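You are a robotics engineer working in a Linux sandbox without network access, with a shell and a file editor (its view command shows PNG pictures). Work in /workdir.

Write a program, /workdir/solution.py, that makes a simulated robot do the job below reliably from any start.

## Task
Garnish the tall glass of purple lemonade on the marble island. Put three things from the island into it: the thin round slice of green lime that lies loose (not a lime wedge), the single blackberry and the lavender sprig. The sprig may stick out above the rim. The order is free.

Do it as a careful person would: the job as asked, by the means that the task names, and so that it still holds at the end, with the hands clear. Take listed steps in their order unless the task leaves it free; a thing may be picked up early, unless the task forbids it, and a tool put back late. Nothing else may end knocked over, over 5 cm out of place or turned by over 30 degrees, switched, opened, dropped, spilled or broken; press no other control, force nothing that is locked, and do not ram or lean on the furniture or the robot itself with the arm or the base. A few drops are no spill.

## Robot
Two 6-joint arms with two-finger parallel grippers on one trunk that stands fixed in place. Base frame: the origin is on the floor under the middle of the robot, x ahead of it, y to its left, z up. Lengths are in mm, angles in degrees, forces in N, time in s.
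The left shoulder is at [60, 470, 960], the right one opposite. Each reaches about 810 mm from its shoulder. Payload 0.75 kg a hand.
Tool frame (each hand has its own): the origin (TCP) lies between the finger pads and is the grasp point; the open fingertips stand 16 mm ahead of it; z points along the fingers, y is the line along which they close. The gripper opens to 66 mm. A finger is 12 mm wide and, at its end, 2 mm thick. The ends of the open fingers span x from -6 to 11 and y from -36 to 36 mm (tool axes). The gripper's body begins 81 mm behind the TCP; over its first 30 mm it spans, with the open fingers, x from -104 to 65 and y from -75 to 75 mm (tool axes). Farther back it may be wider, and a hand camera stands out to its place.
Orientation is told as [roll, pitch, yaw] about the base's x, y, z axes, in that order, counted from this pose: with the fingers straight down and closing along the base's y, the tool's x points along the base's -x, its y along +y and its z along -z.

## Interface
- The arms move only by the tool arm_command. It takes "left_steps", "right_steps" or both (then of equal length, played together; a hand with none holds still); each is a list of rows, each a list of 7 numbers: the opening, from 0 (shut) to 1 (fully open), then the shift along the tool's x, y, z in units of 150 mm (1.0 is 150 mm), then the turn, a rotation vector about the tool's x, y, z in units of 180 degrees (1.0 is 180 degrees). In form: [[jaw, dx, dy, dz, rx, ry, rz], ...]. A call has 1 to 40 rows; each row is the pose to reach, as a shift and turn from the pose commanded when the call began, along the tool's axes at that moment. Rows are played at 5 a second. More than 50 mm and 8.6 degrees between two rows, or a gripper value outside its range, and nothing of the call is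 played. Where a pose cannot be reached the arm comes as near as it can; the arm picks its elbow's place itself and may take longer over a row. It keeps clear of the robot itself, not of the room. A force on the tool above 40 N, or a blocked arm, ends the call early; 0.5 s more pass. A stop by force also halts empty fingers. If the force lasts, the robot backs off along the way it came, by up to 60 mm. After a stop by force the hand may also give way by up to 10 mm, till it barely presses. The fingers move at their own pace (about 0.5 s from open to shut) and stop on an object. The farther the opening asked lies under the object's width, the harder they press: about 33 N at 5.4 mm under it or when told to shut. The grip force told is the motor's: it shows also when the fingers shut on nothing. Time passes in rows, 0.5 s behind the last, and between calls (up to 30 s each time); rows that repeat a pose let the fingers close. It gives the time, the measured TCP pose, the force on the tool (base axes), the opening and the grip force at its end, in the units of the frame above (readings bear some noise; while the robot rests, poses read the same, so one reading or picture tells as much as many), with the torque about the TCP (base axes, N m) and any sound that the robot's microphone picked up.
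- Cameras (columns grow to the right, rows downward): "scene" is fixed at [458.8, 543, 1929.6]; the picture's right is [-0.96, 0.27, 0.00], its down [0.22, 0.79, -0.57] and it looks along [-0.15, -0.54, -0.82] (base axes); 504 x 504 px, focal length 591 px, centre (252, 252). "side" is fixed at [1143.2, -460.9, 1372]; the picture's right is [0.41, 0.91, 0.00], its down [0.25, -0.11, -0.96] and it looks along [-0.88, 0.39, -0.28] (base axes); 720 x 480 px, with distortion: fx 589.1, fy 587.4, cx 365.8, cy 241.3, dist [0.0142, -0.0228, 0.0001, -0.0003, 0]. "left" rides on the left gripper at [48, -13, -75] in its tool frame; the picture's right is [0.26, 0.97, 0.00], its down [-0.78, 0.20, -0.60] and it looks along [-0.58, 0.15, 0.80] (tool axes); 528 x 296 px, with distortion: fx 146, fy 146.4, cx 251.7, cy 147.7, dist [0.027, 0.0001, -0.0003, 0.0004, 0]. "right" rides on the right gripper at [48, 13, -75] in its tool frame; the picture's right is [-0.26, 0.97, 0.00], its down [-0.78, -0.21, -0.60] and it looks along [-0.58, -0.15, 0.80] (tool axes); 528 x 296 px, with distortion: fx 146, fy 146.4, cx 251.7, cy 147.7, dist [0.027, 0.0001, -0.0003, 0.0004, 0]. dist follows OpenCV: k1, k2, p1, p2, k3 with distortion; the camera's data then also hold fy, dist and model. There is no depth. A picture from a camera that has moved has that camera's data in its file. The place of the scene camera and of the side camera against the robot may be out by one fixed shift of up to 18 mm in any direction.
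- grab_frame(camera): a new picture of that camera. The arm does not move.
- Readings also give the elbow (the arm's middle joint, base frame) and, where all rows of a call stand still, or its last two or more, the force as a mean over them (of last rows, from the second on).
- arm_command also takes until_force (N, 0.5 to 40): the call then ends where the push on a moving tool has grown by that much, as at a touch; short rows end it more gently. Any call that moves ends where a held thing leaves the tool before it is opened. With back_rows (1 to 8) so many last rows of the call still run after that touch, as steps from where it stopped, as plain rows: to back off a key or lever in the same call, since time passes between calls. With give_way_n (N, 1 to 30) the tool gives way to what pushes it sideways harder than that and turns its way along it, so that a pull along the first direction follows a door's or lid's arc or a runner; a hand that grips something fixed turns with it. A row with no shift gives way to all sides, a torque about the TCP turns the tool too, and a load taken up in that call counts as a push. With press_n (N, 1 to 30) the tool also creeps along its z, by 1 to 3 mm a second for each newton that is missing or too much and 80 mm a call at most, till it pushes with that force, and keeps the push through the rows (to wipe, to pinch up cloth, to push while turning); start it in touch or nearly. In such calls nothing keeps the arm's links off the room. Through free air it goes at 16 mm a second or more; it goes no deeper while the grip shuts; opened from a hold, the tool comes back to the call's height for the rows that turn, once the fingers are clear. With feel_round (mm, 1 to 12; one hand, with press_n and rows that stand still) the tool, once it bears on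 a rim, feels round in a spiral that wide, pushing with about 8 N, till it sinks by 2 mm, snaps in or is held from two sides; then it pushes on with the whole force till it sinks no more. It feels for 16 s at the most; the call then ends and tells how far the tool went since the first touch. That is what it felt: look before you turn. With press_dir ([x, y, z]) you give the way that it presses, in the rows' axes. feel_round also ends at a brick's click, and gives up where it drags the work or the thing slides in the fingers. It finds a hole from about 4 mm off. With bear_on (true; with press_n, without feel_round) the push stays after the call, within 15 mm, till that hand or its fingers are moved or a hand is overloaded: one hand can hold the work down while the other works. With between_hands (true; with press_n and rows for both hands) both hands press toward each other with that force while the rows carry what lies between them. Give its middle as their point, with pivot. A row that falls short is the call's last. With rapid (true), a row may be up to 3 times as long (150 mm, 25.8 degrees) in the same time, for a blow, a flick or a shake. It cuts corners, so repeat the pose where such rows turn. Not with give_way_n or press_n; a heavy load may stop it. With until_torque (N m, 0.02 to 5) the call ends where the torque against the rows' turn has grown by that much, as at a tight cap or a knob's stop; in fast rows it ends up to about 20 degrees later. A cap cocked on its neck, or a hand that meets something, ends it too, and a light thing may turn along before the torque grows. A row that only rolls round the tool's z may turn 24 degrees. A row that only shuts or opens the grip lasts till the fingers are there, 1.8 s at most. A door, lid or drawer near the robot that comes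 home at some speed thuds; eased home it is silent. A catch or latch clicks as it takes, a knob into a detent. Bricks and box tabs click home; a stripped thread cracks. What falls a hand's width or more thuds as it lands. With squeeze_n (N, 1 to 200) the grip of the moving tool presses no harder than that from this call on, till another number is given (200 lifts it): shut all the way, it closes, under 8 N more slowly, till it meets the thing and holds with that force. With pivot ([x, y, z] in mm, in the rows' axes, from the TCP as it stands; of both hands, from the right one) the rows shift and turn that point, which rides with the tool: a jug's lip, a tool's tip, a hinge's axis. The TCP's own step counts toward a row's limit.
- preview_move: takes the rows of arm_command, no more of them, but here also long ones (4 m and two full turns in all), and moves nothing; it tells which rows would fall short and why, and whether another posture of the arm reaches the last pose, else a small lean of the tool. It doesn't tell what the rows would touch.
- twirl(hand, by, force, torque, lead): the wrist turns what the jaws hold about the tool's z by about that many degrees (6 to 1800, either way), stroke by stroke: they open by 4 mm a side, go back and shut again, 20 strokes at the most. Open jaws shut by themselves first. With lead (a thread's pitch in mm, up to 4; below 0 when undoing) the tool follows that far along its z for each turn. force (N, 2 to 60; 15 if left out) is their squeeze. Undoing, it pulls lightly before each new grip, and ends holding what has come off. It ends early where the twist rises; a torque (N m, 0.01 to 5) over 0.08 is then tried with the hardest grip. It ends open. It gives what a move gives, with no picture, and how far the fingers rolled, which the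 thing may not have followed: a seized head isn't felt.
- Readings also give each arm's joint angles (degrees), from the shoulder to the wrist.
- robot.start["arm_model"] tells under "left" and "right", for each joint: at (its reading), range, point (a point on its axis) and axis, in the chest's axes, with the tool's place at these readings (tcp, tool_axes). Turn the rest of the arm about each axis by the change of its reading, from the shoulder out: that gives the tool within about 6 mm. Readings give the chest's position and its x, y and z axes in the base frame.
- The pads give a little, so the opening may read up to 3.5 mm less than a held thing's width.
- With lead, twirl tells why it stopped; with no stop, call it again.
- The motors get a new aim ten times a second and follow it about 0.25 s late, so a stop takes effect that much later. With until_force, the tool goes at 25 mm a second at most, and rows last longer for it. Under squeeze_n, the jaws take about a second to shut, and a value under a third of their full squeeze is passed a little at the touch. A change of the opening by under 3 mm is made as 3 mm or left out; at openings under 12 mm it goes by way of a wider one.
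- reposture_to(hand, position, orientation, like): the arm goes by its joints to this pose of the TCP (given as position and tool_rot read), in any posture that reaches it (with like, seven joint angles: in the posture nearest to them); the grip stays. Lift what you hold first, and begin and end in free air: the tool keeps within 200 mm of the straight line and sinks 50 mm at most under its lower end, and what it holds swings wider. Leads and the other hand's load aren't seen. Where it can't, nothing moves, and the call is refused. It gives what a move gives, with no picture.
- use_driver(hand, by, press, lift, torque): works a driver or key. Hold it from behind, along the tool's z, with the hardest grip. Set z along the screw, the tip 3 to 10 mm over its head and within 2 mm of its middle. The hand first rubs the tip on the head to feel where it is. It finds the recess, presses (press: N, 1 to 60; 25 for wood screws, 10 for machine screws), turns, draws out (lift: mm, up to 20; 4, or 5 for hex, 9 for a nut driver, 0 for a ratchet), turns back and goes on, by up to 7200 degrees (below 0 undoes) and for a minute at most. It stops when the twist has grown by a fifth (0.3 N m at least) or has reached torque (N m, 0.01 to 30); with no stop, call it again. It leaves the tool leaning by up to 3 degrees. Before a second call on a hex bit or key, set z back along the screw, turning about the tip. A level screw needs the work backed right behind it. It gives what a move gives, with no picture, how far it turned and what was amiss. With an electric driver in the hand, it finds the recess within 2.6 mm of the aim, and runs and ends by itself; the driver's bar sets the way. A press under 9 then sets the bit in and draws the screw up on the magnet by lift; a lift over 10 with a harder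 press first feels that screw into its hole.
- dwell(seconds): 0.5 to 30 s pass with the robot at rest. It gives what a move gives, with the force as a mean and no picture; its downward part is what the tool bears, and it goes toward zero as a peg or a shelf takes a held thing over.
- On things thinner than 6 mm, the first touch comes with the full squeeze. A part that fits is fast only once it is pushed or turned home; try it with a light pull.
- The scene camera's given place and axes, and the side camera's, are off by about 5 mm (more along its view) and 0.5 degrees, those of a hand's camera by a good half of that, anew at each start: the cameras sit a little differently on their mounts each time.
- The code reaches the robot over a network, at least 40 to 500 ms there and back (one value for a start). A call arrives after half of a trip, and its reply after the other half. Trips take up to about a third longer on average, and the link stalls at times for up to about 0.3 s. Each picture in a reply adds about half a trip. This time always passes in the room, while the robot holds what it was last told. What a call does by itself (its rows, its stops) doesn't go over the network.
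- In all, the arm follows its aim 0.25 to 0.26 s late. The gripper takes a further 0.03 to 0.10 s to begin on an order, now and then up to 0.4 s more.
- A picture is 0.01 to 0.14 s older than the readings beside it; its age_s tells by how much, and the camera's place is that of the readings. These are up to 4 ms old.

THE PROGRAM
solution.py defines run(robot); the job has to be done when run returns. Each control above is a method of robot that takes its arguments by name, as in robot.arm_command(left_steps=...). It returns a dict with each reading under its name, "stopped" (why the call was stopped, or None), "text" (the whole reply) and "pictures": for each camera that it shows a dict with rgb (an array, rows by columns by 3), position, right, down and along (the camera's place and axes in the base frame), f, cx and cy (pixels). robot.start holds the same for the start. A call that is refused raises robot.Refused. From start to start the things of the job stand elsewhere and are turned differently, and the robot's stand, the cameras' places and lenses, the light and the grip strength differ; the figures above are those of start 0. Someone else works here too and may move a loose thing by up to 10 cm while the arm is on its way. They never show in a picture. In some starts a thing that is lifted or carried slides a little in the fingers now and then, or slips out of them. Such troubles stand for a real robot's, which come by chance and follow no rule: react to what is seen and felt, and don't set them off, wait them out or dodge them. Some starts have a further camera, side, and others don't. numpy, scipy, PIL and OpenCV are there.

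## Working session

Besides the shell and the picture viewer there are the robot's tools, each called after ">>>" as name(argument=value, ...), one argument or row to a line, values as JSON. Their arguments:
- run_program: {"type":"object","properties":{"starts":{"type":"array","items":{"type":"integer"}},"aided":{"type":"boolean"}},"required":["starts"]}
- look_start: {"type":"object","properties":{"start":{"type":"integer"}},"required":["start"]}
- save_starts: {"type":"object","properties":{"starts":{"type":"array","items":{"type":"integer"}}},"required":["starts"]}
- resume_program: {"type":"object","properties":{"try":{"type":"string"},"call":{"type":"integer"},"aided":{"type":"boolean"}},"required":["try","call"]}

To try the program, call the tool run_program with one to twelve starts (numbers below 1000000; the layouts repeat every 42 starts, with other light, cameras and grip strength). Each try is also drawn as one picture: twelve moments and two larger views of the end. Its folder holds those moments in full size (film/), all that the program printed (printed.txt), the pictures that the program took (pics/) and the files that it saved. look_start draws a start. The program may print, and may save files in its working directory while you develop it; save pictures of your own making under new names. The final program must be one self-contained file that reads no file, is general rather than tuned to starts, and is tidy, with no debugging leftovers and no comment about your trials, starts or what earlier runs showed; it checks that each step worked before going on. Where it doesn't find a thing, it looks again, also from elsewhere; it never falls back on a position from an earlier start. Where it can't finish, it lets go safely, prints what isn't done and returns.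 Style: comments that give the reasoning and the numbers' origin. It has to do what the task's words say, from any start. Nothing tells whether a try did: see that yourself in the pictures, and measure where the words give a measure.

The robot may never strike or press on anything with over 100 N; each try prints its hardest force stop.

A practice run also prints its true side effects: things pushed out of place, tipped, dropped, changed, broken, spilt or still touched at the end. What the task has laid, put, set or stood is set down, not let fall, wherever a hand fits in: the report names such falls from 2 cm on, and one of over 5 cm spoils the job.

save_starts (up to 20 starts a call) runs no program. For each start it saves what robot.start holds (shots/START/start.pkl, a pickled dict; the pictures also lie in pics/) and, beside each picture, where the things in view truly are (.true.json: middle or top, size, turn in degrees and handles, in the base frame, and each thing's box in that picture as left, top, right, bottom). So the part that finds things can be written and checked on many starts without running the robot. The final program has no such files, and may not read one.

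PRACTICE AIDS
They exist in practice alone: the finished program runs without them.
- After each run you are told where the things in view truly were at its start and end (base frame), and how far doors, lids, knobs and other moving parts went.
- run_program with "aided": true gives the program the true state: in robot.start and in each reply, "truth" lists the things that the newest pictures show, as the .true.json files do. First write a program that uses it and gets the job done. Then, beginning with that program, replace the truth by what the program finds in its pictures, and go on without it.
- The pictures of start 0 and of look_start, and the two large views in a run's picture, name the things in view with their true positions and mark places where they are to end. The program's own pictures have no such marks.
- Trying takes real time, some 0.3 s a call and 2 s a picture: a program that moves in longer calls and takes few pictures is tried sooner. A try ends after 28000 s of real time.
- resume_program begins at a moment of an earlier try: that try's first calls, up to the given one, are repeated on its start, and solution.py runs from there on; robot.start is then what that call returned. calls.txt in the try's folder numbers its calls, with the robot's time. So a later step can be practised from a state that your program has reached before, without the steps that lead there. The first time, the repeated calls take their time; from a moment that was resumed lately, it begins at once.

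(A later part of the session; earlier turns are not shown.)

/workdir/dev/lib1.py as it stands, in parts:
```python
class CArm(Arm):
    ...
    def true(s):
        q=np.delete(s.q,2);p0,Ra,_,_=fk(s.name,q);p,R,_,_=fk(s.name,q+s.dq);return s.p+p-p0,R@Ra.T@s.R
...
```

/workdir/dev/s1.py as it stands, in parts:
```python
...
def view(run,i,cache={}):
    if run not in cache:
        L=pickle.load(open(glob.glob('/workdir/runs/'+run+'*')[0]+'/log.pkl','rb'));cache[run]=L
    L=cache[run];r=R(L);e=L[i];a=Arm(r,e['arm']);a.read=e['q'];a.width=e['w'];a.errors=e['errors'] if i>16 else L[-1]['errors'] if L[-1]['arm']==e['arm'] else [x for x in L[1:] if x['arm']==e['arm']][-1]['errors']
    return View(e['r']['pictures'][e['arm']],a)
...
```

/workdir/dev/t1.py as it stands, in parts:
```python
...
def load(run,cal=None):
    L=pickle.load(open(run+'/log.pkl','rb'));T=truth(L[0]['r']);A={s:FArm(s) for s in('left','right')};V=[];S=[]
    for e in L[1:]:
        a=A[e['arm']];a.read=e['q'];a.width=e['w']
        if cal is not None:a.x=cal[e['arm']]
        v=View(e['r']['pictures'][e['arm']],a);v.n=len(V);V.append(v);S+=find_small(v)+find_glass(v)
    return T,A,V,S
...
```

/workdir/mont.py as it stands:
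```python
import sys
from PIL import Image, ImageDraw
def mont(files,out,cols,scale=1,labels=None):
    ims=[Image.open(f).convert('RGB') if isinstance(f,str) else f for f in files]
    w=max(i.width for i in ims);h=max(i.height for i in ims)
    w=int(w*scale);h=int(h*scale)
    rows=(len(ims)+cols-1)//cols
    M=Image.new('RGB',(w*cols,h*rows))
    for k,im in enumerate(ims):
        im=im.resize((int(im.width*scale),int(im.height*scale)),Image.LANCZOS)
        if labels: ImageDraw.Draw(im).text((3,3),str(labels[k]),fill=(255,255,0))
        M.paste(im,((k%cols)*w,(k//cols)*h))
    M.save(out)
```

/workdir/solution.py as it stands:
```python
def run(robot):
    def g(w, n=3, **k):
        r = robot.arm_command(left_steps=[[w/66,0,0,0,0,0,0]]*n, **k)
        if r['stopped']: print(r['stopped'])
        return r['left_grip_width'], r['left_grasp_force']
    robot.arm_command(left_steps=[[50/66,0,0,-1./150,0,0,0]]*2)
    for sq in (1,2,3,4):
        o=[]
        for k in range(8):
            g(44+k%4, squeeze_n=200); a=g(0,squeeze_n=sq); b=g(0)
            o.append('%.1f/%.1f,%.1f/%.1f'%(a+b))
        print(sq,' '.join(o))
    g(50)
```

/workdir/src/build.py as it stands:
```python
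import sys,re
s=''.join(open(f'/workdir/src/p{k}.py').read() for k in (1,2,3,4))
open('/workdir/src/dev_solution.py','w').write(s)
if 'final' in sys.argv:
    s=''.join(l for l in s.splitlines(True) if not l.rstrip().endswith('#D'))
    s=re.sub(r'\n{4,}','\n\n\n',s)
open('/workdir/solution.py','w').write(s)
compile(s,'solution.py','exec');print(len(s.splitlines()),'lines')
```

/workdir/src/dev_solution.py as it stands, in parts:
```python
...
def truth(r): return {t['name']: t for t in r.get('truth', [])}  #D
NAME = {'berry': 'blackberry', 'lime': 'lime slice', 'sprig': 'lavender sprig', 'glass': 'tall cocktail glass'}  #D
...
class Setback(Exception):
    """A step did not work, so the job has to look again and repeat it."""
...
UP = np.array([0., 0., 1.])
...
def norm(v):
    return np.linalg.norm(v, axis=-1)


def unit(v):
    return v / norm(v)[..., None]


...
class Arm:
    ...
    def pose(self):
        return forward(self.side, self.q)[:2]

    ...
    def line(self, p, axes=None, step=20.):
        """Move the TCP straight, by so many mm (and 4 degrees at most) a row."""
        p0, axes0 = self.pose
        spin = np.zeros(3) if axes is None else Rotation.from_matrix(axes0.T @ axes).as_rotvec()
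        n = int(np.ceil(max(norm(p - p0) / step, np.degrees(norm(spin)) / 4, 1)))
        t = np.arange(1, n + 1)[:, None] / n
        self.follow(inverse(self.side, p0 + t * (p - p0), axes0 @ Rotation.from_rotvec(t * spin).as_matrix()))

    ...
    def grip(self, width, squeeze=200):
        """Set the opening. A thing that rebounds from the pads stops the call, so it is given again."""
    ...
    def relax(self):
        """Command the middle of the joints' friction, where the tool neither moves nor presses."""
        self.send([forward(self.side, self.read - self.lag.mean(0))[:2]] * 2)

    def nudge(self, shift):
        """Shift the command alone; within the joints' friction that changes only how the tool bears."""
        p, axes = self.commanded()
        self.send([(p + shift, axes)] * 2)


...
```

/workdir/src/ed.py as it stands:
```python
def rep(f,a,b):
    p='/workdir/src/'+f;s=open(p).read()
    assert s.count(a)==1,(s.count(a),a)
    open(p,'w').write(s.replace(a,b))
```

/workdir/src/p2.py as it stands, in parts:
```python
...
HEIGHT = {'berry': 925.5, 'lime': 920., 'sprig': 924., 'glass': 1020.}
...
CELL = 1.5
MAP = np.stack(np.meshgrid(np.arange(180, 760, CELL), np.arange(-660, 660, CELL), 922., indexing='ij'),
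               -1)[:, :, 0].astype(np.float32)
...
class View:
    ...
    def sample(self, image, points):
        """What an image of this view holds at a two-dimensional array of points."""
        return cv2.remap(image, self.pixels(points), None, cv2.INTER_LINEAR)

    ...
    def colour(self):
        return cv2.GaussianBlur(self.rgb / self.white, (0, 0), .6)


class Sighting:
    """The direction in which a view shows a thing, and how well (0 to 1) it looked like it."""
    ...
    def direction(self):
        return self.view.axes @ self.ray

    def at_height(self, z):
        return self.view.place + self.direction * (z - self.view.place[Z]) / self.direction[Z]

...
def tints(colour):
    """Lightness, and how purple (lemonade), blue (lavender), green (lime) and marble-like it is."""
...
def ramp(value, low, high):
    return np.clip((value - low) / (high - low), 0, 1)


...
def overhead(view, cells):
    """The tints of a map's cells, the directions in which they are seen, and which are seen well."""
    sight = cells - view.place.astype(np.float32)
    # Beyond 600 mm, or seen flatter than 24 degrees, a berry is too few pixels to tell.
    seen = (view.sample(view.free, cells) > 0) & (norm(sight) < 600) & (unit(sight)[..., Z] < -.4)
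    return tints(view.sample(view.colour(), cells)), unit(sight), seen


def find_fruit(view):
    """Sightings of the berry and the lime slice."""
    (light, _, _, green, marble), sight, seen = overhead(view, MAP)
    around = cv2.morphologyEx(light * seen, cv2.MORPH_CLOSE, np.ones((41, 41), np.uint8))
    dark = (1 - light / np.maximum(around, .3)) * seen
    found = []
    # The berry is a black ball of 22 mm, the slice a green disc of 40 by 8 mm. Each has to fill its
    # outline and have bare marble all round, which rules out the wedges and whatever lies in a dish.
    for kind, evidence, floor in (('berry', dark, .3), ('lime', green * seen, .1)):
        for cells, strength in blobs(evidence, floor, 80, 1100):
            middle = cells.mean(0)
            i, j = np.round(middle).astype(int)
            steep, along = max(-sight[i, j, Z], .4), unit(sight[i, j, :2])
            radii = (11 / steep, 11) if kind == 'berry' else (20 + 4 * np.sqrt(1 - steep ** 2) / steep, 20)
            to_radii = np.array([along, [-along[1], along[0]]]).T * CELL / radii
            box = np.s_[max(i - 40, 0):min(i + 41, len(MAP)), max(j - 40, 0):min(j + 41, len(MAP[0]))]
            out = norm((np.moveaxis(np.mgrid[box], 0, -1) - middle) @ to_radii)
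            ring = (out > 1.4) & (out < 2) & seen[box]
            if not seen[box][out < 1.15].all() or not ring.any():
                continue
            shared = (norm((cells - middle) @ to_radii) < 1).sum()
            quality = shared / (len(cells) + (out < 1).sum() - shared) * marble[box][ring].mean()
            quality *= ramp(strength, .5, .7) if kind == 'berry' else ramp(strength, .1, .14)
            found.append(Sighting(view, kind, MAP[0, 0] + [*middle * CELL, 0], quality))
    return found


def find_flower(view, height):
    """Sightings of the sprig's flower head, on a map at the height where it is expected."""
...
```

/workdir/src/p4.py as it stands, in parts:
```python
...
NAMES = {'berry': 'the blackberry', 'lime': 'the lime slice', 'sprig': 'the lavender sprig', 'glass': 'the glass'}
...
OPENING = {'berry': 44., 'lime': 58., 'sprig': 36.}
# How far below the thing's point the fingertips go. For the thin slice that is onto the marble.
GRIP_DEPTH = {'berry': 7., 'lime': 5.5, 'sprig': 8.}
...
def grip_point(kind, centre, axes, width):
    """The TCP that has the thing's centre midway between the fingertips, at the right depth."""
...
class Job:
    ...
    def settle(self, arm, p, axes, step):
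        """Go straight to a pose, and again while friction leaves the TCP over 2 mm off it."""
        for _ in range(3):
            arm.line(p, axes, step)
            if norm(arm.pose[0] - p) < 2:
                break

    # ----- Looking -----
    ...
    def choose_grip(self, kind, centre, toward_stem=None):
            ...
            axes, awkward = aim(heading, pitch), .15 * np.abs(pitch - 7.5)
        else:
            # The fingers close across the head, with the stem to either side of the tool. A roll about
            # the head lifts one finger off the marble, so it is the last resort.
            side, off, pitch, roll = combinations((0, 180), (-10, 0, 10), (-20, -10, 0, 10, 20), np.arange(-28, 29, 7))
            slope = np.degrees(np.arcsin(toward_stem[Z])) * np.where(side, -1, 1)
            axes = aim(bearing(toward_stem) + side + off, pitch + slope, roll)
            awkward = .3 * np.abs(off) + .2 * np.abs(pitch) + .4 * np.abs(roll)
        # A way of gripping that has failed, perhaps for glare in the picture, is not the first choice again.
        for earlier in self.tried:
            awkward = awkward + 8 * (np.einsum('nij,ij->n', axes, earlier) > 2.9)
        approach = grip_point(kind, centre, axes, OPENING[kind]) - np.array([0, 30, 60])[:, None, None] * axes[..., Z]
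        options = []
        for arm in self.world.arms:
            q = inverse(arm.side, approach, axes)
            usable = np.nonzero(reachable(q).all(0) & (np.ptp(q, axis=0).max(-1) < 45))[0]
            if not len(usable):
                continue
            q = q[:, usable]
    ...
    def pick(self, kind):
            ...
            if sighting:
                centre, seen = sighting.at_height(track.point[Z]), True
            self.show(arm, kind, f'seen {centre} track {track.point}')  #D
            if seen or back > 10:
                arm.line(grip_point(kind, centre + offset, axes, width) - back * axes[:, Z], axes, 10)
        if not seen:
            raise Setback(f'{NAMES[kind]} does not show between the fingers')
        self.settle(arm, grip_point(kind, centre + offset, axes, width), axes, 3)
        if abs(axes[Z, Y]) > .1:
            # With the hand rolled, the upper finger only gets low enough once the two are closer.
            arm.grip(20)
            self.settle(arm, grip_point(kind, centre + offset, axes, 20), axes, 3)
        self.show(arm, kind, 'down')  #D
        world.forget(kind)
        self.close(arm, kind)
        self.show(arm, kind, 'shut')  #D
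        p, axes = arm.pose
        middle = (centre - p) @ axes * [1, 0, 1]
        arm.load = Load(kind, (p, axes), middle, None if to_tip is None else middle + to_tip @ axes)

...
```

```bash
cd /workdir/runs; grep -E "^TRUE|^CAL" 023_start0/dbg.txt | cut -c1-900; sed -n 358,385p 023_start0/dbg.txt | cut -c1-300; ls 023_start0 023_start0/film
```

```text
CAL 0.31231246062056245 [array([-0.8, -0. ,  0.2,  2.3, -0.2,  1.3,  0.8, -0.8,  0.1, -0.1, -0.1, -0.1]), array([-0.6,  0. , -0.1,  1.9,  0.3,  0.3, -0.7,  0.2, -0.5, -0.1,  0.1,  0.1])] [('glass', np.float64(8.6), array([ 445.8,  -21.7, 1019.2])), ('berry', np.float64(6.3), array([470.7, 247.7, 925.5])), ('lime', np.float64(5.5), array([438.2,  63.1, 920. ])), ('sprig', np.float64(0.5), array([ 324.1, -454.4,  914.5])), ('glass', np.float64(0.3), array([ 462.5,  -50.9, 1020. ])), ('berry', np.float64(0.2), array([ 498. , -627.4,  925.5])), ('berry', np.float64(0.1), array([ 674. , -263.2,  925.5])), ('berry', np.float64(0.1), array([423.5,  56. , 925.5]))]
TRUE [('berry', [472.0, 249.0, 927.0]), ('lime', [439.0, 64.0, 919.0]), ('sprig', [354.0, -389.0, 898.0]), ('glass', [446.0, -22.0, 994.0])]
===== sprig
   route 0 gap 100.0 need 17 ok 99 spread 1 0.3
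   right to [ 325.6 -454.9 1052.4] err [-0.1  1.9  0.9] q [  4. -18. 110.   0.  88.   3.] w 66.0 F [0.6, 0.0, 6.2] t 517.1
   pic 86 right [('sprig', 0.63, [322.0, -454.0])]
   route 0 gap 100.0 need 17 ok 100 spread 1 0.3
   right to [ 325.5 -454.7 1050.7] err [ 0.5 -0.  -1. ] q [  3. -17. 110.   0.  87. -66.] w 66.0 F [-1.4, -0.2, 4.5] t 521.6
   pic 87 right [('sprig', 0.68, [325.0, -460.0]), ('glass', 0.31, [453.0, -4.0])]
   lie [ 326.5 -455.2  905.2] [39.7 89.8 18.9] [ 391.6 -292.5  919.5] [([0.0, 0.0, 0.0, 0.0, 0.0], [0.0, 1.0, 0.0, 0.0, 0.0]), ([74.0, 57.0, 51.0, 38.0, 78.0], [53.0, 0.0, 42.0, 34.0, 58.0])]
   grip right score 24.0 room 57.0 z [  7.7  17.3 -98.2] x [-39.7 -89.8 -18.9]
   route 47 gap 45.0 need 17 ok 96 spread 1 0.2
   left to [ 260.7  470.  1174. ] err [-4.4  2.7  0.6] q [ -3. -36. 101.   2. 100.  -2.] w 66.0 F [7.6, 2.6, 9.3] t 527.8
   grip 36.0 -> 36.0 0.0 [ 325.6 -455.8 1048.2]
   route 0 gap 22.0 need 17 ok 97 spread 1 0.3
   right to [ 325.  -458.6  974.6] err [-0.1 -0.8 -2.2] q [ -5. -17. 126.  11.  69. -75.] w 36.0 F [12.6, 0.3, 2.2] t 531.4
   pic 88 right [('sprig', 0.55, [320.0, -470.0])]
  > sprig seen [ 327.3 -459.1  895.3] track [ 327.8 -455.4  895.3] tcp [ 324.9 -459.5  972.6] true [ 354. -389.  898.] -113.0 33 in hand [-61.4   1.8  87.2] to glass [ -92. -367.] glass err [0.2 1.3]
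   right to [ 328.7 -455.9  927.5] err [0.3 0.9 0.8] q [ -4. -13. 131.  12.  59. -77.] w 36.0 F [1.0, -1.3, 7.3] t 533.5
   pic 89 right [('sprig', 0.68, [318.0, -470.0])]
  > sprig seen [ 328.7 -455.5  896.4] track [ 327.9 -455.5  896.4] tcp [ 328.9 -455.   928.2] true [ 354. -389.  898.] -113.0 33 in hand [-63.6   3.4  42.9] to glass [ -92. -367.] glass err [0.2 1.3]
   right to [ 331.2 -449.9  914.8] err [-0.1  1.7  0.1] q [ -3. -12. 133.  12.  55. -76.] w 36.0 F [-0.1, -0.7, 7.3] t 535.1
   right to [ 331.8 -448.5  906.9] err [-0.4  0.5  4.3] q [ -3. -11. 133.  12.  55. -76.] w 34.4 F [-5.1, -4.8, 25.5] t 536.5
   right to [ 331.8 -448.5  906.9] err [0.1 0.  4.5] q [ -3. -11. 133.  13.  55. -76.] w 34.1 F [-11.6, -1.0, 27.3] t 537.7
STOP stopped in row 3 (right hand): the force on the tool passed its limit at 47 N (the readings are from after the stop); the commanded pose is now the measured one [ 331.  -448.4  911.7] 35.0 0.1 [-5.4, 1.1, 3.8] 539.2
SETBACK the right arm stopped (stopped in row 3 (right hand): the force on the tool passed its limit at 47 N (the readings are from after the stop); the commanded pose is now the measured one)
   grip 45.0 -> 43.4 0.1 [ 327.4 -447.3  911.9]
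   right to [ 323.7 -457.6  970.9] err [ 2.6 -2.7  2.5] q [ -5. -18. 126.  10.  68. -76.] w 45.1 F [1.5, 1.6, -9.8] t 544.4
   route 82 gap 21.0 need 17 ok 97 spread 1 0.3
   right to [ 303.6 -455.5 1034.2] err [ 0.7 -0.7 -0.3] q [  4. -28. 123.  -1.  76.   4.] w 45.1 F [-9.4, -2.6, -8.4] t 548.4
023_start0:
calls.txt
dbg.txt
film
film.png
log.pkl
pics
printed.txt
solution.py

023_start0/film:
00_0s.png
01_27s.png
02_59s.png
03_97s.png
04_125s.png
05_170s.png
06_217s.png
07_274s.png
08_351s.png
09_491s.png
10_607s.png
11_721s.png
```

View /workdir/start0/pics/000_scene.png

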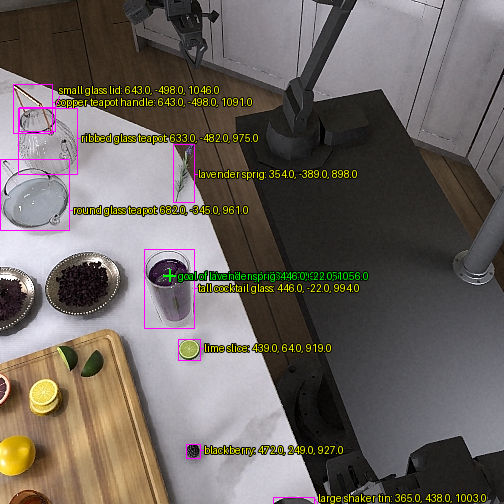

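```bash
cd /workdir; cat dev/lay.py | head -30; python3 - <<'E'
import json,glob,os
import numpy as np
for s in sorted(map(int,os.listdir('shots'))):
    T={}
    for f in glob.glob(f'shots/{s}/pics/*.true.json')+glob.glob(f'shots/{s}/*.true.json'):
        d=json.load(open(f))
        for t in (d if isinstance(d,list) else d.get('things',[])): T[t['name']]=t
    sp=T.get('lavender sprig'); g=T.get('tall cocktail glass'); b=T.get('blackberry'); l=T.get('lime slice')
    f=lambda t: None if t is None else [int(v) for v in t['centre']]
    print(s,'glass',f(g),'sprig',f(sp),sp and sp.get('yaw'),sp and sp.get('tilt'),'berry',f(b),'lime',f(l))
E
```

```text
from k import *
import json,glob,os
np.set_printoptions(precision=0,suppress=True,linewidth=170)
def T_of(s):
    T={}
    for f in glob.glob(f'../shots/{s}/pics/*.true.json'):
        j=json.load(open(f));j=j if isinstance(j,list) else j.get('things',j)
        for t in j: T.setdefault(t['name'],t)
    return T
STARTS=[s for s in range(42) if os.path.exists(f'../shots/{s}/start.pkl')]
if __name__=='__main__':
    T=T_of(1);g=np.array(T['tall cocktail glass']['centre'])
    for k,t in T.items():
        d=np.array(t['centre'])-g
        if abs(d[1])<700 and -200<d[0]<330: print(k,d[:2],t.get('size'),t.get('foot_top_z'),t.get('yaw'))
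    for s in STARTS:
        T=T_of(s);g=np.array(T['tall cocktail glass']['centre']);o=[]
        for nm in('blackberry','lime slice'):
            X=np.array(T[nm]['centre']);o.append((X-g)[:2].astype(int).tolist());o.append(int(np.hypot(*(X-SH['left'])[:2])))
        t=T['lavender sprig'];X=np.array(t['centre']);a=np.radians(t['yaw']);u=np.array([np.cos(a),np.sin(a),0]);F=np.c_[u,np.cross([0,0,1],u),[0,0,1]]
        H=X+F@[62,5,-3];d=H-SH['right'];az=np.degrees(np.arctan2(d[1],d[0]))
        print(s,g[:2],*o,'| head',(H-g)[:2],'r',int(np.hypot(*d[:2])),'rel yaw',int((t['yaw']-21-az+180)%360-180),t['size'],t['foot_top_z'],t['tilt'])
0 glass [446, -22, 994] sprig [354, -389, 898] -113.0 33 berry [472, 249, 927] lime [439, 64, 919]
1 glass [446, 28, 994] sprig [426, -176, 927] 105.0 160 berry [471, 129, 927] lime [467, 266, 919]
2 glass [446, 28, 994] sprig [452, -232, 927] 76.0 160 berry [440, 106, 927] lime [462, 280, 919]
3 glass [496, 78, 994] sprig [452, -332, 927] -67.0 160 berry [431, 210, 927] lime [411, 124, 919]
4 glass [446, 28, 994] sprig [381, -283, 927] -91.0 160 berry [403, 175, 927] lime [450, 267, 919]
5 glass [396, 28, 994] sprig [302, -294, 927] -89.0 160 berry [403, 333, 927] lime [318, 149, 919]
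6 glass [446, 78, 994] sprig [405, -234, 927] -36.0 160 berry [381, 176, 927] lime [396, 332, 919]
7 glass [446, 28, 994] sprig [398, -288, 917] -19.0 117 berry [430, 340, 927] lime [365, 109, 919]
8 glass [446, 28, 994] sprig [407, -384, 927] -77.0 160 berry [460, 235, 927] lime [426, 118, 919]
9 glass [446, -22, 994] sprig [425, -196, 927] -168.0 160 berry [453, 306, 927] lime [468, 222, 919]
10 glass [546, 28, 994] sprig [504, -356, 927] -62.0 160 berry [560, 296, 927] lime [528, 158, 919]
11 glass [496, -22, 994] sprig [564, -253, 927] 104.0 160 berry [428, 221, 927] lime [518, 174, 919]
13 glass [496, -22, 994] sprig [458, -371, 927] -26.0 159 berry [416, 240, 927] lime [478, 244, 919]
14 glass [496, -22, 994] sprig [468, -336, 927] -59.0 160 berry [472, 213, 927] lime [446, 79, 919]
15 glass [446, 28, 994] sprig [331, -241, 927] -81.0 160 berry [431, 222, 927] lime [373, 119, 919]
16 glass [446, 28, 994] sprig [475, -220, 927] 132.0 160 berry [371, 214, 927] lime [447, 138, 919]
17 glass [396, -22, 994] sprig [395, -227, 927] 84.0 160 berry [413, 270, 927] lime [385, 218, 919]
18 glass [396, 78, 994] sprig [458, -148, 927] 80.0 160 berry [378, 309, 927] lime [324, 180, 919]
19 glass [396, -22, 994] sprig [387, -241, 927] 70.0 160 berry [328, 40, 927] lime [313, 104, 919]
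20 glass [496, 78, 994] sprig [495, -158, 927] 178.0 160 berry [442, 237, 927] lime [486, 326, 919]
21 glass [496, 28, 994] sprig [509, -170, 927] 109.0 160 berry [420, 118, 927] lime [502, 114, 919]
22 glass [496, -22, 994] sprig [523, -200, 927] 65.0 160 berry [461, 50, 927] lime [411, 31, 919]
23 glass [446, 28, 994] sprig [423, -181, 927] 96.0 160 berry [416, 256, 927] lime [480, 301, 919]
24 glass [396, 78, 994] sprig [419, -183, 927] 124.0 160 berry [344, 339, 927] lime [398, 347, 919]
25 glass [496, -22, 994] sprig [508, -262, 927] 49.0 160 berry [471, 101, 927] lime [520, 174, 919]
26 glass [446, 28, 994] sprig [381, -233, 927] -115.0 160 berry [447, 321, 927] lime [459, 110, 919]
27 glass [396, 78, 994] sprig [461, -161, 927] 87.0 160 berry [407, 337, 927] lime [381, 179, 919]
28 glass [446, 78, 994] sprig [402, -208, 927] -110.0 160 berry [447, 352, 927] lime [407, 173, 919]
29 glass [496, 28, 994] sprig [406, -316, 927] -83.0 160 berry [496, 312, 927] lime [412, 105, 919]
30 glass [446, -22, 994] sprig [417, -258, 927] -145.0 160 berry [440, 277, 927] lime [422, 92, 919]
31 glass [446, 78, 994] sprig [445, -20, 927] 145.0 160 berry [477, 381, 927] lime [452, 270, 919]
32 glass [446, 28, 994] sprig [449, -263, 927] -88.0 160 berry [363, 276, 927] lime [465, 282, 919]
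33 glass [396, 28, 994] sprig [391, -247, 927] 95.0 160 berry [413, 328, 927] lime [327, 176, 919]
34 glass [446, -22, 994] sprig [400, -382, 927] -79.0 160 berry [369, 278, 927] lime [364, 162, 919]
35 glass [446, 78, 994] sprig [473, -135, 927] 135.0 160 berry [428, 235, 927] lime [365, 176, 919]
36 glass [396, 78, 994] sprig [355, -318, 927] -53.0 160 berry [375, 162, 927] lime [325, 186, 919]
37 glass [396, 78, 994] sprig [468, -170, 927] 100.0 160 berry [367, 157, 927] lime [347, 221, 919]
38 glass [496, 78, 994] sprig [499, -183, 927] 141.0 160 berry [415, 295, 927] lime [518, 347, 919]
39 glass [446, 78, 994] sprig [416, -330, 927] -98.0 160 berry [431, 268, 927] lime [479, 194, 919]
```

```bash
cd /workdir/runs; for r in 023_start* 016_start*; do grep -B9 "does not show between" $r/dbg.txt | grep -E "pic|SETB" | sed "s/^/$r /" | cut -c1-220; done; cat ../dev/show.py; cat ../dev/s1.py | head -40
```

```text
023_start0    pic 34 left []
023_start0    pic 35 left []
023_start0 SETBACK the lime slice does not show between the fingers
023_start10    pic 26 left [('berry', 0.38, [502.0, 163.0])]
023_start10    pic 27 left [('berry', 0.35, [502.0, 163.0])]
023_start10 SETBACK the lime slice does not show between the fingers
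023_start10    pic 33 left [('berry', 0.35, [503.0, 177.0]), ('lime', 0.35, [521.0, 181.0])]
023_start10    pic 34 left [('berry', 0.36, [502.0, 176.0]), ('lime', 0.37, [524.0, 181.0])]
023_start10 SETBACK the lime slice does not show between the fingers
023_start22    pic 18 right [('lime', 0.85, [410.0, 29.0])]
023_start22    pic 19 right []
023_start22 SETBACK the blackberry does not show between the fingers
023_start22    pic 100 right []
023_start22    pic 101 right []
023_start22 SETBACK the lavender sprig does not show between the fingers
023_start25    pic 26 left [('berry', 0.29, [496.0, 180.0])]
023_start25    pic 27 left [('berry', 0.3, [496.0, 181.0])]
023_start25 SETBACK the lime slice does not show between the fingers
023_start25    pic 29 left [('lime', 0.38, [516.0, 183.0])]
023_start25    pic 30 left [('berry', 0.33, [494.0, 179.0]), ('lime', 0.44, [519.0, 181.0])]
023_start25 SETBACK the lime slice does not show between the fingers
023_start36    pic 26 left [('berry', 0.36, [312.0, 188.0]), ('lime', 0.35, [326.0, 193.0])]
023_start36    pic 27 left [('berry', 0.36, [312.0, 188.0]), ('lime', 0.28, [333.0, 196.0])]
023_start36 SETBACK the lime slice does not show between the fingers
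016_start0    pic 157 right [('sprig', 0.36, [319.0, -469.0])]
016_start0    pic 158 right []
016_start0 SETBACK the lavender sprig does not show between the fingers
016_start0    pic 161 right [('sprig', 0.4, [331.0, -450.0])]
016_start0    pic 162 right []
016_start0 SETBACK the lavender sprig does not show between the fingers
016_start0    pic 165 right []
016_start0    pic 166 right []
016_start0 SETBACK the lavender sprig does not show between the fingers
016_start22    pic 37 right [('sprig', 0.44, [558.0, -128.0])]
016_start22    pic 38 right []
016_start22 SETBACK the lavender sprig does not show between the fingers
016_start22    pic 41 right [('sprig', 0.45, [558.0, -128.0])]
016_start22    pic 42 right []
016_start22 SETBACK the lavender sprig does not show between the fingers
016_start31    pic 25 left [('berry', 0.33, [429.0, 274.0]), ('lime', 0.33, [438.0, 271.0])]
016_start31    pic 26 left [('berry', 0.34, [428.0, 276.0])]
016_start31 SETBACK the lime slice does not show between the fingers
import sys,pickle;sys.path.insert(0,'/workdir')
from mont import mont
from PIL import Image
import glob
run=glob.glob('/workdir/runs/'+sys.argv[1]+'*')[0];L=pickle.load(open(run+'/log.pkl','rb'))
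idx=[int(a) for a in sys.argv[4:]]
mont([Image.fromarray(L[i]['r']['pictures'][L[i]['arm']]['rgb']) for i in idx],'/workdir/m1.png',int(sys.argv[2]),float(sys.argv[3]),[f"{i} {L[i]['arm']}" for i in idx])
import sys;sys.path.insert(0,'/workdir/dev');sys.path.insert(0,'/workdir')
from u1 import *
from mont import mont
from PIL import Image
def view(run,i,cache={}):
    if run not in cache:
        L=pickle.load(open(glob.glob('/workdir/runs/'+run+'*')[0]+'/log.pkl','rb'));cache[run]=L
    L=cache[run];r=R(L);e=L[i];a=Arm(r,e['arm']);a.read=e['q'];a.width=e['w'];a.errors=e['errors'] if i>16 else L[-1]['errors'] if L[-1]['arm']==e['arm'] else [x for x in L[1:] if x['arm']==e['arm']][-1]['errors']
    return View(e['r']['pictures'][e['arm']],a)
def ridge(v):
    r,g,b=np.moveaxis(v.colour(),-1,0)
    o=[]
    for c in (g-r,g-b):
        o.append(c-cv2.medianBlur((np.clip(c*255+128,0,255)).astype(np.uint8),15).astype(np.float32)/255+128/255)
    return np.minimum(*o)
if __name__=='__main__':
    ims=[]
    for run,i in (('016_start22',35),('016_start22',36),('016_start0',155),('016_start0',156),('016_start0',12),('016_start31',12)):
        v=view(run,i);gr=cv2.morphologyEx(greenness(v),cv2.MORPH_TOPHAT,np.ones((15,15),np.uint8));gr-=np.median(gr)
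        ims+=[Image.fromarray(v.rgb),Image.fromarray((ramp(gr,.01,.06)*255*v.free).astype(np.uint8)),Image.fromarray((ramp(ridge(v),.01,.05)*255*v.free).astype(np.uint8))]
    mont(ims,'/workdir/m1.png',3,.9)
```

```bash
cd /workdir; cat > dev/h1.py <<'E'
from s1 import *
ims=[];lab=[]
for run,i in (('023_start0',34),('023_start0',35),('023_start10',26),('023_start10',34),('023_start25',26),('023_start25',30),('023_start36',26),('023_start22',18),('023_start22',19),('023_start22',100),('023_start22',101),('016_start31',26)):
    v=view(run,i); im=v.rgb[:, 110:410].copy()
    ims.append(Image.fromarray(im));lab.append(f'{run} {i}')
mont(ims,'/workdir/m1.png',4,1.3,lab)
E
cd dev; cat u1.py | head -30; python3 h1.py
```

```text
import sys,glob,os;sys.path.insert(0,'/workdir/src');os.chdir('/tmp')
from dev_solution import *
import dev_solution as S
class R:
    def __init__(s,L): s.start=L[0]['r']
    def grab_frame(s,camera): return s.e['r']
def replay(run,n=16):
    L=pickle.load(open(run+'/log.pkl','rb'));r=R(L);J=Job(r);W=J.world
    for e in L[1:n+1]:
        a=W.arms[e['arm']=='right'];a.read=e['q'];a.width=e['w'];r.e=e;W.collect(W.picture(a))
    W.calibrate();return J,L,truth(L[0]['r'])
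if __name__=='__main__':
  for run in sorted(glob.glob('/workdir/runs/009*')):
    t=time.time();J,L,T=replay(run);W=J.world;o=[]
    for k in NAME:
        b=W.best(k);tt=T[NAME[k]];Xt=np.array(tt['centre'],float)
        if k=='sprig':Xt=Xt+turn(2,tt['yaw'])@[70,1,-2]
        o.append((k[0],round(float(b.weight),1),(b.point-Xt).round(1).tolist()[:3 if k=='sprig' else 2]) if b else None)
    print(run[-7:],round(W.rms,2),o,[(t.kind,round(float(t.weight),1)) for t in W.tracks if t is not W.best(t.kind) and t.weight>.2],round(time.time()-t,1))
    b=W.best('sprig')
    try:
        t=time.time();way,tip=J.lie_of_sprig(b);tt=T[NAME['sprig']];F=turn(2,tt['yaw']);print('    way',way@F*100,'tip',(b.point+tip-tt['centre'])@F,'head z',b.point[2].round(),round(time.time()-t,1),open('dbg.txt').read().splitlines()[-1].split('] [')[-1])
        for k in('berry','lime'): J.choose_grip(k,W.best(k).point)
        J.choose_grip('sprig',b.point+6*way,way);print(''.join(open('dbg.txt').readlines()[-3:]),end='')
    except Exception as e: print('   ',repr(e))
```

View /workdir/m1.png

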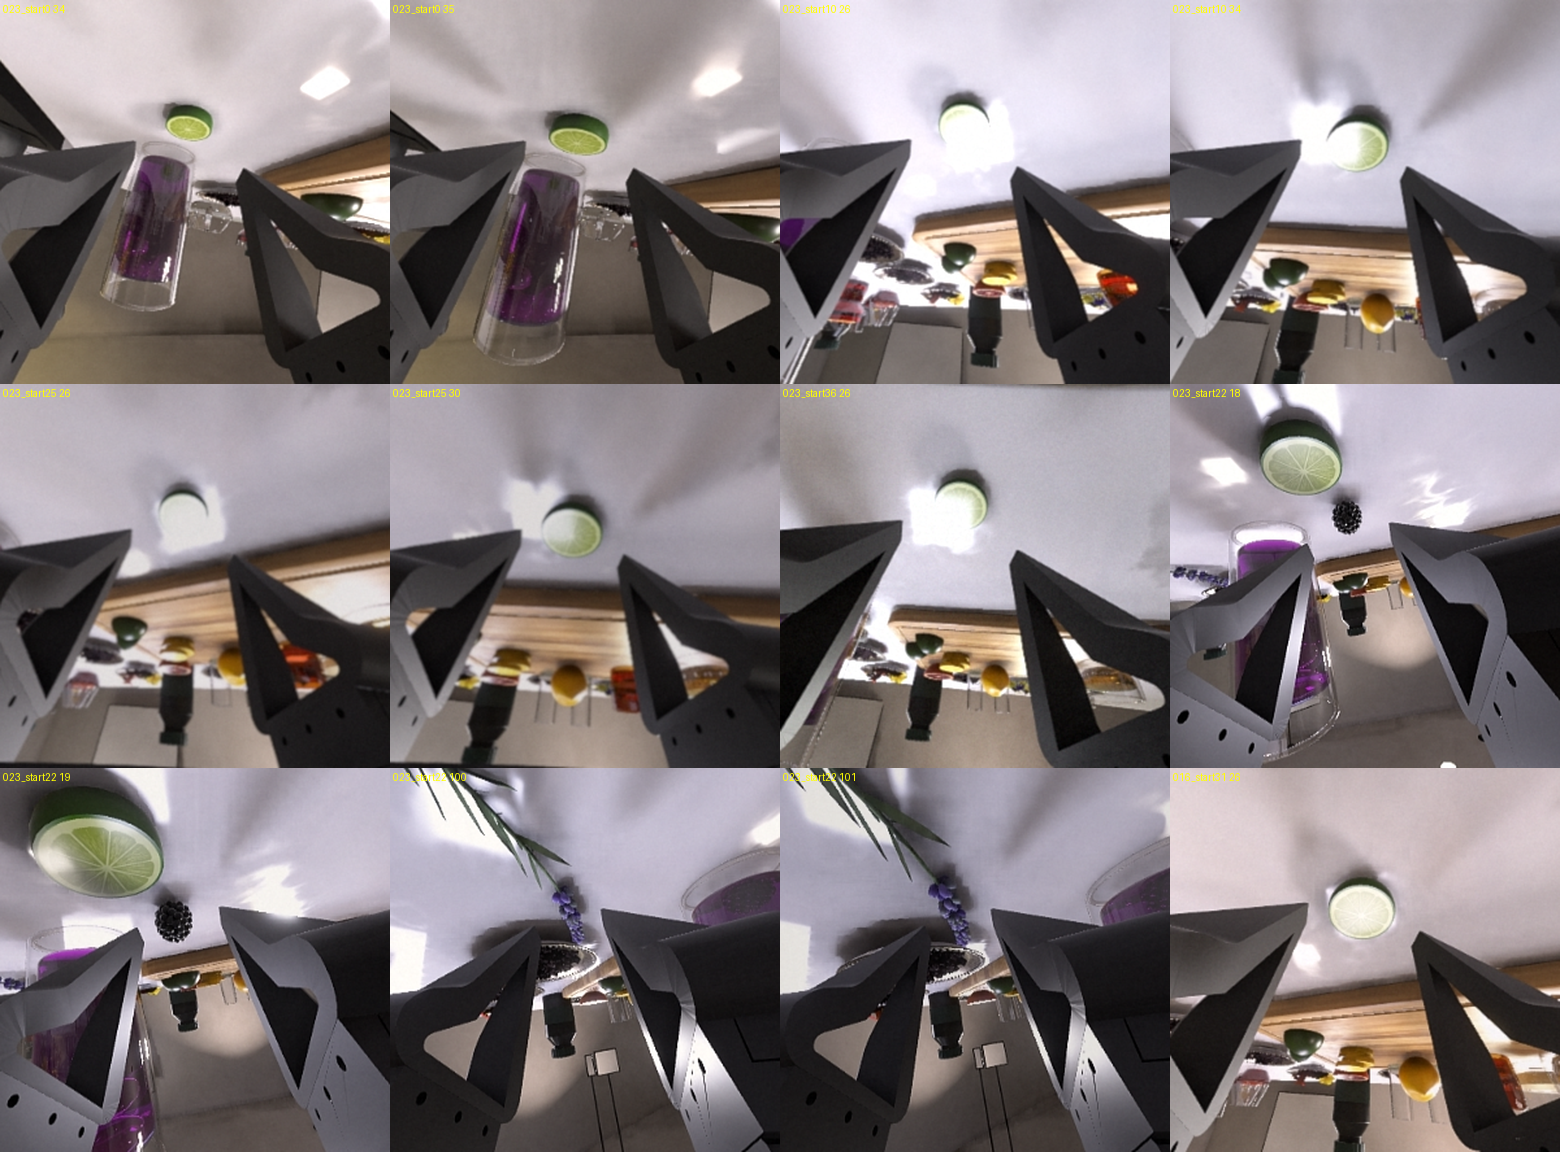

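```bash
cd /workdir/runs; grep -n -A26 "def close" 016_start3/solution.py; for r in 016_start*; do sed -n '/===== lime/,/===== sprig/p' $r/dbg.txt | grep -E "   grip [0-9]|lime (down|shut|lifted)" | cut -c1-150 | head -9; echo; done
```

```text
974:    def close(self, arm, kind):
975-        """Shut gently till the opening stays. Fingertips that bear on the marble stall so light a
976-        squeeze, so the arm first takes its weight off them, and eases up while they stay too wide."""
977-        arm.relax()
978-        if kind == 'berry':
979-            # Fingers that are sent to just under its 21 mm slow down before they touch it.
980-            arm.grip(19, 5, squeeze_n=SQUEEZE[kind])
981-        height, last = arm.pose[0][Z], np.inf
982-        for _ in range(16):
983-            arm.grip(0, 4, squeeze_n=SQUEEZE[kind])
984-            if last - arm.width < .4:
985-                if arm.width <= HELD_WIDTH[kind][1] or arm.pose[0][Z] > height + 3:
986-                    break
987-                arm.nudge(2.5 * UP)
988-            last = arm.width
989-
990-    def pick(self, kind):
991-        world = self.world
992-        track = self.locate(kind)
993-        toward_stem, to_tip = self.lie_of_sprig(track) if kind == 'sprig' else (None, None)
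994-        # The flower head is thickest toward its base.
995-        offset = 6 * toward_stem if kind == 'sprig' else 0
996-        centre = track.point
997-        arm, axes = self.choose_grip(kind, centre + offset, toward_stem)
998-        self.worker, width = arm, OPENING[kind]
999-        self.travel(world.other(arm), PARKED)
1000-        arm.grip(width)
   grip 58.0 -> 58.6 0.0 [ 424.2   82.9 1058.2]
  > lime down tcp [440.6  74.1 931. ] true [439.  64. 919.] 21.0 0 in hand [ 2.7  1.6 15.5] to glass [-7. 86.] glass err [0.2 0.7]
   grip 0 -> 36.9 4.2 [440.4  74.  932. ]
   grip 0 -> 36.9 5.0 [440.7  73.7 932.6]
  > lime shut tcp [440.7  73.7 932.6] true [439.  60. 920.] 13.0 0 in hand [ 5.5  1.7 17.8] to glass [-7. 82.] glass err [0.2 0.7]
  > lime lifted tcp [441.6 104.  985.2] true [440.  90. 972.] 12.0 1 in hand [ 5.5  1.7 18.4] to glass [ -6. 112.] glass err [0.2 0.7]
   grip 0 -> 0.0 13.4 [ 467.    15.3 1134.5]
   grip 0 -> 0.0 12.9 [ 467.    15.3 1134.5]
   grip 66.0 -> 65.7 0.0 [ 355.9   87.  1157.7]

   grip 66.0 -> 65.5 0.1 [ 389.7   51.7 1058.1]
   grip 58.0 -> 56.8 0.0 [ 389.    51.9 1059.4]
  > lime down tcp [402.6  37.1 934.7] true [411.  31. 919.] -168.0 0 in hand [ 1.5 -1.1 18.7] to glass [-85.  53.] glass err [-5.7  0.9]
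   grip 0 -> 37.6 4.7 [401.9  38.5 933.7]
   grip 0 -> 37.6 4.4 [402.2  38.  935.3]
  > lime shut tcp [402.2  38.  935.3] true [412.  32. 920.] -167.0 0 in hand [ 0.2 -0.4 19.2] to glass [-84.  54.] glass err [-5.7  0.9]
  > lime lifted tcp [370.3  56.8 982.4] true [380.  51. 967.] -167.0 0 in hand [ 0.4 -0.2 19.1] to glass [-116.   73.] glass err [-5.7  0.9]
   grip 44.6 -> 44.5 0.0 [ 486.3  -15.3 1082.8]
   grip 66.0 -> 65.6 0.1 [ 402.3   83.2 1145. ]

   grip 58.0 -> 57.3 0.0 [ 397.1  135.4 1059.8]
  > lime down tcp [409.3 126.5 934.4] true [411. 124. 919.] 35.0 0 in hand [ 7.5 -1.8 13.7] to glass [-85.  46.] glass err [ 3.7 -2.6]
   grip 0 -> 37.0 3.8 [409.6 126.7 934.9]
   grip 0 -> 37.0 4.2 [409.6 126.7 934.9]
  > lime shut tcp [409.6 126.7 934.9] true [413. 125. 919.] 32.0 0 in hand [ 6.6 -0.5 14.9] to glass [-83.  47.] glass err [ 3.7 -2.6]
  > lime lifted tcp [374.9 137.5 982.5] true [378. 136. 967.] 32.0 0 in hand [ 6.7 -0.4 14.4] to glass [-118.   58.] glass err [ 3.7 -2.6]
   grip 44.0 -> 44.1 0.0 [ 497.8   77.8 1086.3]
   grip 66.0 -> 65.9 0.0 [ 392.   166.3 1157.9]

   grip 58.0 -> 56.6 0.0 [ 451.   271.8 1062.5]
   grip 66.6 -> 65.5 0.0 [443.  273.3 953.6]
   grip 58.0 -> 58.5 0.0 [ 449.5  269.2 1059.5]
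  > lime down tcp [448.6 277.5 932. ] true [452. 270. 919.] -124.0 0 in hand [-1.2 -6.9 13.7] to glass [  6. 192.] glass err [-5.8 -1.1]
   grip 0 -> 37.8 3.7 [449.  278.1 934.3]
   grip 0 -> 37.8 3.3 [449.2 277.7 934.3]
  > lime shut tcp [449.2 277.7 934.3] true [454. 278. 919.] -123.0 0 in hand [-0.5  1.1 16. ] to glass [  8. 200.] glass err [-5.8 -1.1]
  > lime lifted tcp [432.6 279.5 992.4] true [437. 280. 977.] -123.0 0 in hand [-0.1  1.1 15.9] to glass [ -9. 202.] glass err [-5.8 -1.1]
   grip 44.8 -> 44.9 0.0 [ 438.    79.6 1084.3]

   grip 58.0 -> 57.1 0.1 [ 321.8  146.1 1063.5]
  > lime down tcp [318.8 153.9 931.8] true [318. 149. 919.] 2.0 0 in hand [ 1.5 -4.9 12.7] to glass [-78. 121.] glass err [0.3 0.1]
   grip 0 -> 38.1 3.7 [319.9 154.9 931.7]
   grip 0 -> 38.1 3.4 [319.9 154.9 931.7]
  > lime shut tcp [319.9 154.9 931.7] true [319. 154. 919.] 2.0 0 in hand [ 2.4 -1.  12.5] to glass [-77. 126.] glass err [0.3 0.1]
  > lime lifted tcp [315.5 158.  991.3] true [315. 157. 979.] 3.0 0 in hand [ 1.8 -1.  12.2] to glass [-81. 129.] glass err [0.3 0.1]
   grip 45.1 -> 45.1 0.0 [ 396.1   28.9 1084.7]
   grip 66.0 -> 65.9 0.0 [ 305.4  137.2 1159.7]

   grip 58.0 -> 56.6 0.0 [ 365.2  109.5 1060.8]
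  > lime down tcp [363.4 109.9 933. ] true [365. 109. 919.] 41.0 0 in hand [ 4.  -1.2 13.5] to glass [-81.  81.] glass err [-1.2 -0.2]
   grip 0 -> 37.3 4.8 [362.8 109.2 932.5]
   grip 0 -> 37.3 4.6 [363.  109.2 933.4]
  > lime shut tcp [363.  109.2 933.4] true [365. 111. 919.] 41.0 0 in hand [ 3.5  1.4 14.2] to glass [-81.  83.] glass err [-1.2 -0.2]
  > lime lifted tcp [339.8 103.9 988. ] true [342. 105. 974.] 41.0 0 in hand [ 3.2  0.8 13.8] to glass [-104.   77.] glass err [-1.2 -0.2]
   grip 44.3 -> 44.3 0.1 [ 443.2   30.1 1084.9]
   grip 66.0 -> 66.0 0.0 [ 354.6  135.8 1159.7]
```

```bash
cd /workdir/src; cat > /tmp/e.py <<'E'
import sys;sys.path.insert(0,'/workdir/src')
from ed import rep
import re
s=open('p4.py').read()
a=s.index('    def close(self, arm, kind):'); b=s.index('    def pick(self, kind):')
s=s[:a]+'''    def close_by_steps(self, arm):
        """Grip the berry. It is 21 to 24 mm wide and bears about 3 N, less than the jolt with which
        a squeeze that is set by force touches. So it is held by the opening: each mm under its width
        gives about 1 N. The jaws go by whole mm, 3 or more at a time, and press on if they meet
        something short of the opening asked; so each step starts in free air and asks a little less."""
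        for width in range(23, 16, -1):
            arm.grip(width + 3.5)
            arm.grip(arm.width - max(round(arm.width - width), 3) + .35)
            if arm.force > 1.3:
                break

    def close_by_force(self, arm, widest):
        """Grip with 4 N, well under the 7 N that dent soft food. Fingertips that bear on the marble
        stall at so light a squeeze, so the arm eases up while they stay too wide."""
        height, last = arm.pose[0][Z], np.inf
        for _ in range(16):
            arm.grip(0, squeeze=4)
            if last - arm.width < .4:
                if arm.width < widest or arm.pose[0][Z] > height + 3:
                    break
                arm.nudge(2.5 * UP)
            last = arm.width

    def close(self, arm, kind):
        least, most = HELD_WIDTH[kind]
        arm.relax()
        if kind == 'berry':
            self.close_by_steps(arm)
        else:
            self.close_by_force(arm, most)
        if not (arm.holds and least < arm.width < most):
            raise Setback(f'the fingers have not got hold of {NAMES[kind]}')

'''+s[b:]
open('p4.py','w').write(s)
rep('p4.py','''# How far below the thing's point''','''# The openings that tell a sound grip: the thing's width, less up to 3.5 mm that the pads give.
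HELD_WIDTH = {'berry': (16, 24), 'lime': (33, 41), 'sprig': (5, 16)}
# How far below the thing's point''')
rep('p4.py','''        if abs(axes[Z, Y]) > .1:
            # With the hand rolled, the upper finger only gets low enough once the two are closer.
            arm.grip(20)
            self.settle(arm, grip_point(kind, centre + offset, axes, 20), axes, 3)
''','''        if kind == 'sprig':
            # With the hand rolled, the upper finger only gets low enough once the two are closer.
            arm.grip(20)
            self.settle(arm, grip_point(kind, centre + offset, axes, 20), axes, 3)
''')
rep('p4.py','''        """Go straight to a pose, and again while friction leaves the TCP over 2 mm off it."""
        for _ in range(3):
            arm.line(p, axes, step)
            if norm(arm.pose[0] - p) < 2:
                break
''','''        """Go straight to a pose, and again while friction leaves the TCP over 2 mm off it. If that
        brings it no nearer, something is in the way, and going on would only press on it."""
        for _ in range(3):
            before = norm(arm.pose[0] - p)
            if before < 2:
                break
            arm.line(p, axes, step)
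            if norm(arm.pose[0] - p) > before - .5:
                break
''')
rep('p4.py','''            awkward = awkward + 8 * (np.einsum('nij,ij->n', axes, earlier) > 2.9)''',
'''            cosine = (np.einsum('nij,ij->n', axes, earlier) - 1) / 2
            awkward = awkward + 12 * ramp(cosine, np.cos(np.radians(45)), 1)''')
rep('p4.py','''        # A way of gripping that has failed, perhaps for glare in the picture, is not the first choice again.''',
'''        # Where a grip has failed, perhaps for a lamp's glare in the picture, one 45 degrees off is better.''')
rep('p2.py','''    sight = cells - view.place.astype(np.float32)
    # Beyond 600 mm, or seen flatter than 24 degrees, a berry is too few pixels to tell.
    seen = (view.sample(view.free, cells) > 0) & (norm(sight) < 600) & (unit(sight)[..., Z] < -.4)
    return tints(view.sample(view.colour(), cells)), unit(sight), seen
''','''    sight = cells - view.place.astype(np.float32)
    # Beyond 600 mm a berry is too few pixels to tell. Seen flatter than 24 degrees it merges with
    # what stands behind it, unless it is close by.
    far = norm(sight)
    seen = (view.sample(view.free, cells) > 0) & (far < 600) & (-sight[..., Z] / far > np.minimum(far / 700, .4))
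    return tints(view.sample(view.colour(), cells)), sight, seen
''')
rep('p2.py','''    """The tints of a map's cells, the directions in which they are seen, and which are seen well."""''','''    """The tints of a map's cells, their places from the camera, and which of them are seen well."""''')
rep('p2.py','''            steep, along = max(-sight[i, j, Z], .4), unit(sight[i, j, :2])''','''            steep, along = max(-unit(sight[i, j])[Z], .25), unit(sight[i, j, :2])''')
rep('p2.py','''            found.append(Sighting(view, kind, MAP[0, 0] + [*middle * CELL, 0], quality))
''','''            # A flat thing's middle is that of its patch on the map, a ball's that of its patch in the
            # picture, where a cell's size falls with the cube of its distance.
            rays = sight[tuple(cells.T)]
            ray = np.average(rays, 0, norm(rays) ** -4 if kind == 'berry' else None)
            found.append(Sighting(view, kind, view.place + ray, quality))
''')
E
python3 /tmp/e.py; python3 build.py; cd ../dev; cat > h2.py <<'E'
from s1 import *
for run,i in (('023_start0',34),('023_start0',35),('023_start10',26),('023_start10',34),('023_start25',26),('023_start25',30),('023_start36',26),('023_start22',18),('023_start22',19),('023_start22',100),('023_start22',101),('016_start31',26),('023_start22',21),('023_start22',22),('023_start22',24),('023_start22',25),('023_start0',18),('023_start0',19)):
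    v=view(run,i);L=view.__defaults__[0][run];T=truth(L[i]['r'])
    o=[]
    for s in find_fruit(v)+find_flower(v,927):
        if s.quality>.15:
            t=T.get(NAME[s.kind]);o.append((s.kind,round(float(s.quality),2),(s.at_height(HEIGHT[s.kind])-(t['centre'] if t else 0))[:2].round(1).tolist(),round(float(s.direction[2]),2)))
    print(run,i,o)
E
python3 h2.py
```

```text
1353 lines
023_start0 34 [('berry', 0.24, [-26.0, 124.3], -0.52), ('lime', 0.71, [0.6, 0.8], -0.47)]
023_start0 35 [('berry', 0.25, [-26.3, 126.6], -0.47), ('lime', 0.71, [0.5, 0.6], -0.4)]
023_start10 26 [('berry', 0.38, [-57.9, 140.4], -0.9), ('lime', 0.21, [-17.4, -2.5], -0.88)]
023_start10 34 [('berry', 0.36, [-58.3, 153.3], -0.87), ('lime', 0.37, [-3.9, 9.1], -0.79)]
023_start25 26 [('berry', 0.29, [-2.4, 187.7], -0.89)]
023_start25 30 [('berry', 0.33, [-4.0, 186.5], -0.85), ('lime', 0.44, [-0.9, 6.9], -0.76)]
023_start36 26 [('berry', 0.36, [-70.5, 110.4], -0.9), ('lime', 0.35, [0.9, 6.5], -0.87)]
023_start22 18 [('berry', 0.18, [-76.2, -22.4], -0.73), ('berry', 0.66, [-6.0, -1.7], -0.46), ('lime', 0.85, [-1.3, -1.8], -0.64)]
023_start22 19 []
023_start22 100 [('sprig', 0.39, [38.0, 74.1], -0.48)]
023_start22 101 [('sprig', 0.41, [38.4, 74.1], -0.46)]
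016_start31 26 [('berry', 0.34, [-16.8, 198.6], -0.88)]
023_start22 21 [('berry', 0.9, [-7.3, 1.1], -0.97), ('lime', 0.86, [-6.9, 0.6], -0.87)]
023_start22 22 [('berry', 0.86, [-6.8, 1.4], -0.99), ('lime', 0.84, [-6.8, 0.8], -0.86)]
023_start22 24 [('berry', 0.86, [-6.7, 2.0], -0.73), ('lime', 0.82, [-6.3, 0.8], -0.68)]
023_start22 25 [('berry', 0.76, [-7.0, 1.2], -0.48)]
023_start0 18 [('berry', 0.18, [-40.8, -162.3], -0.56), ('berry', 0.73, [-1.9, 0.3], -0.84), ('berry', 0.21, [46.8, 132.3], -0.58), ('lime', 0.83, [1.7, -0.8], -0.53)]
023_start0 19 [('berry', 0.73, [-2.3, 0.9], -0.78)]
```

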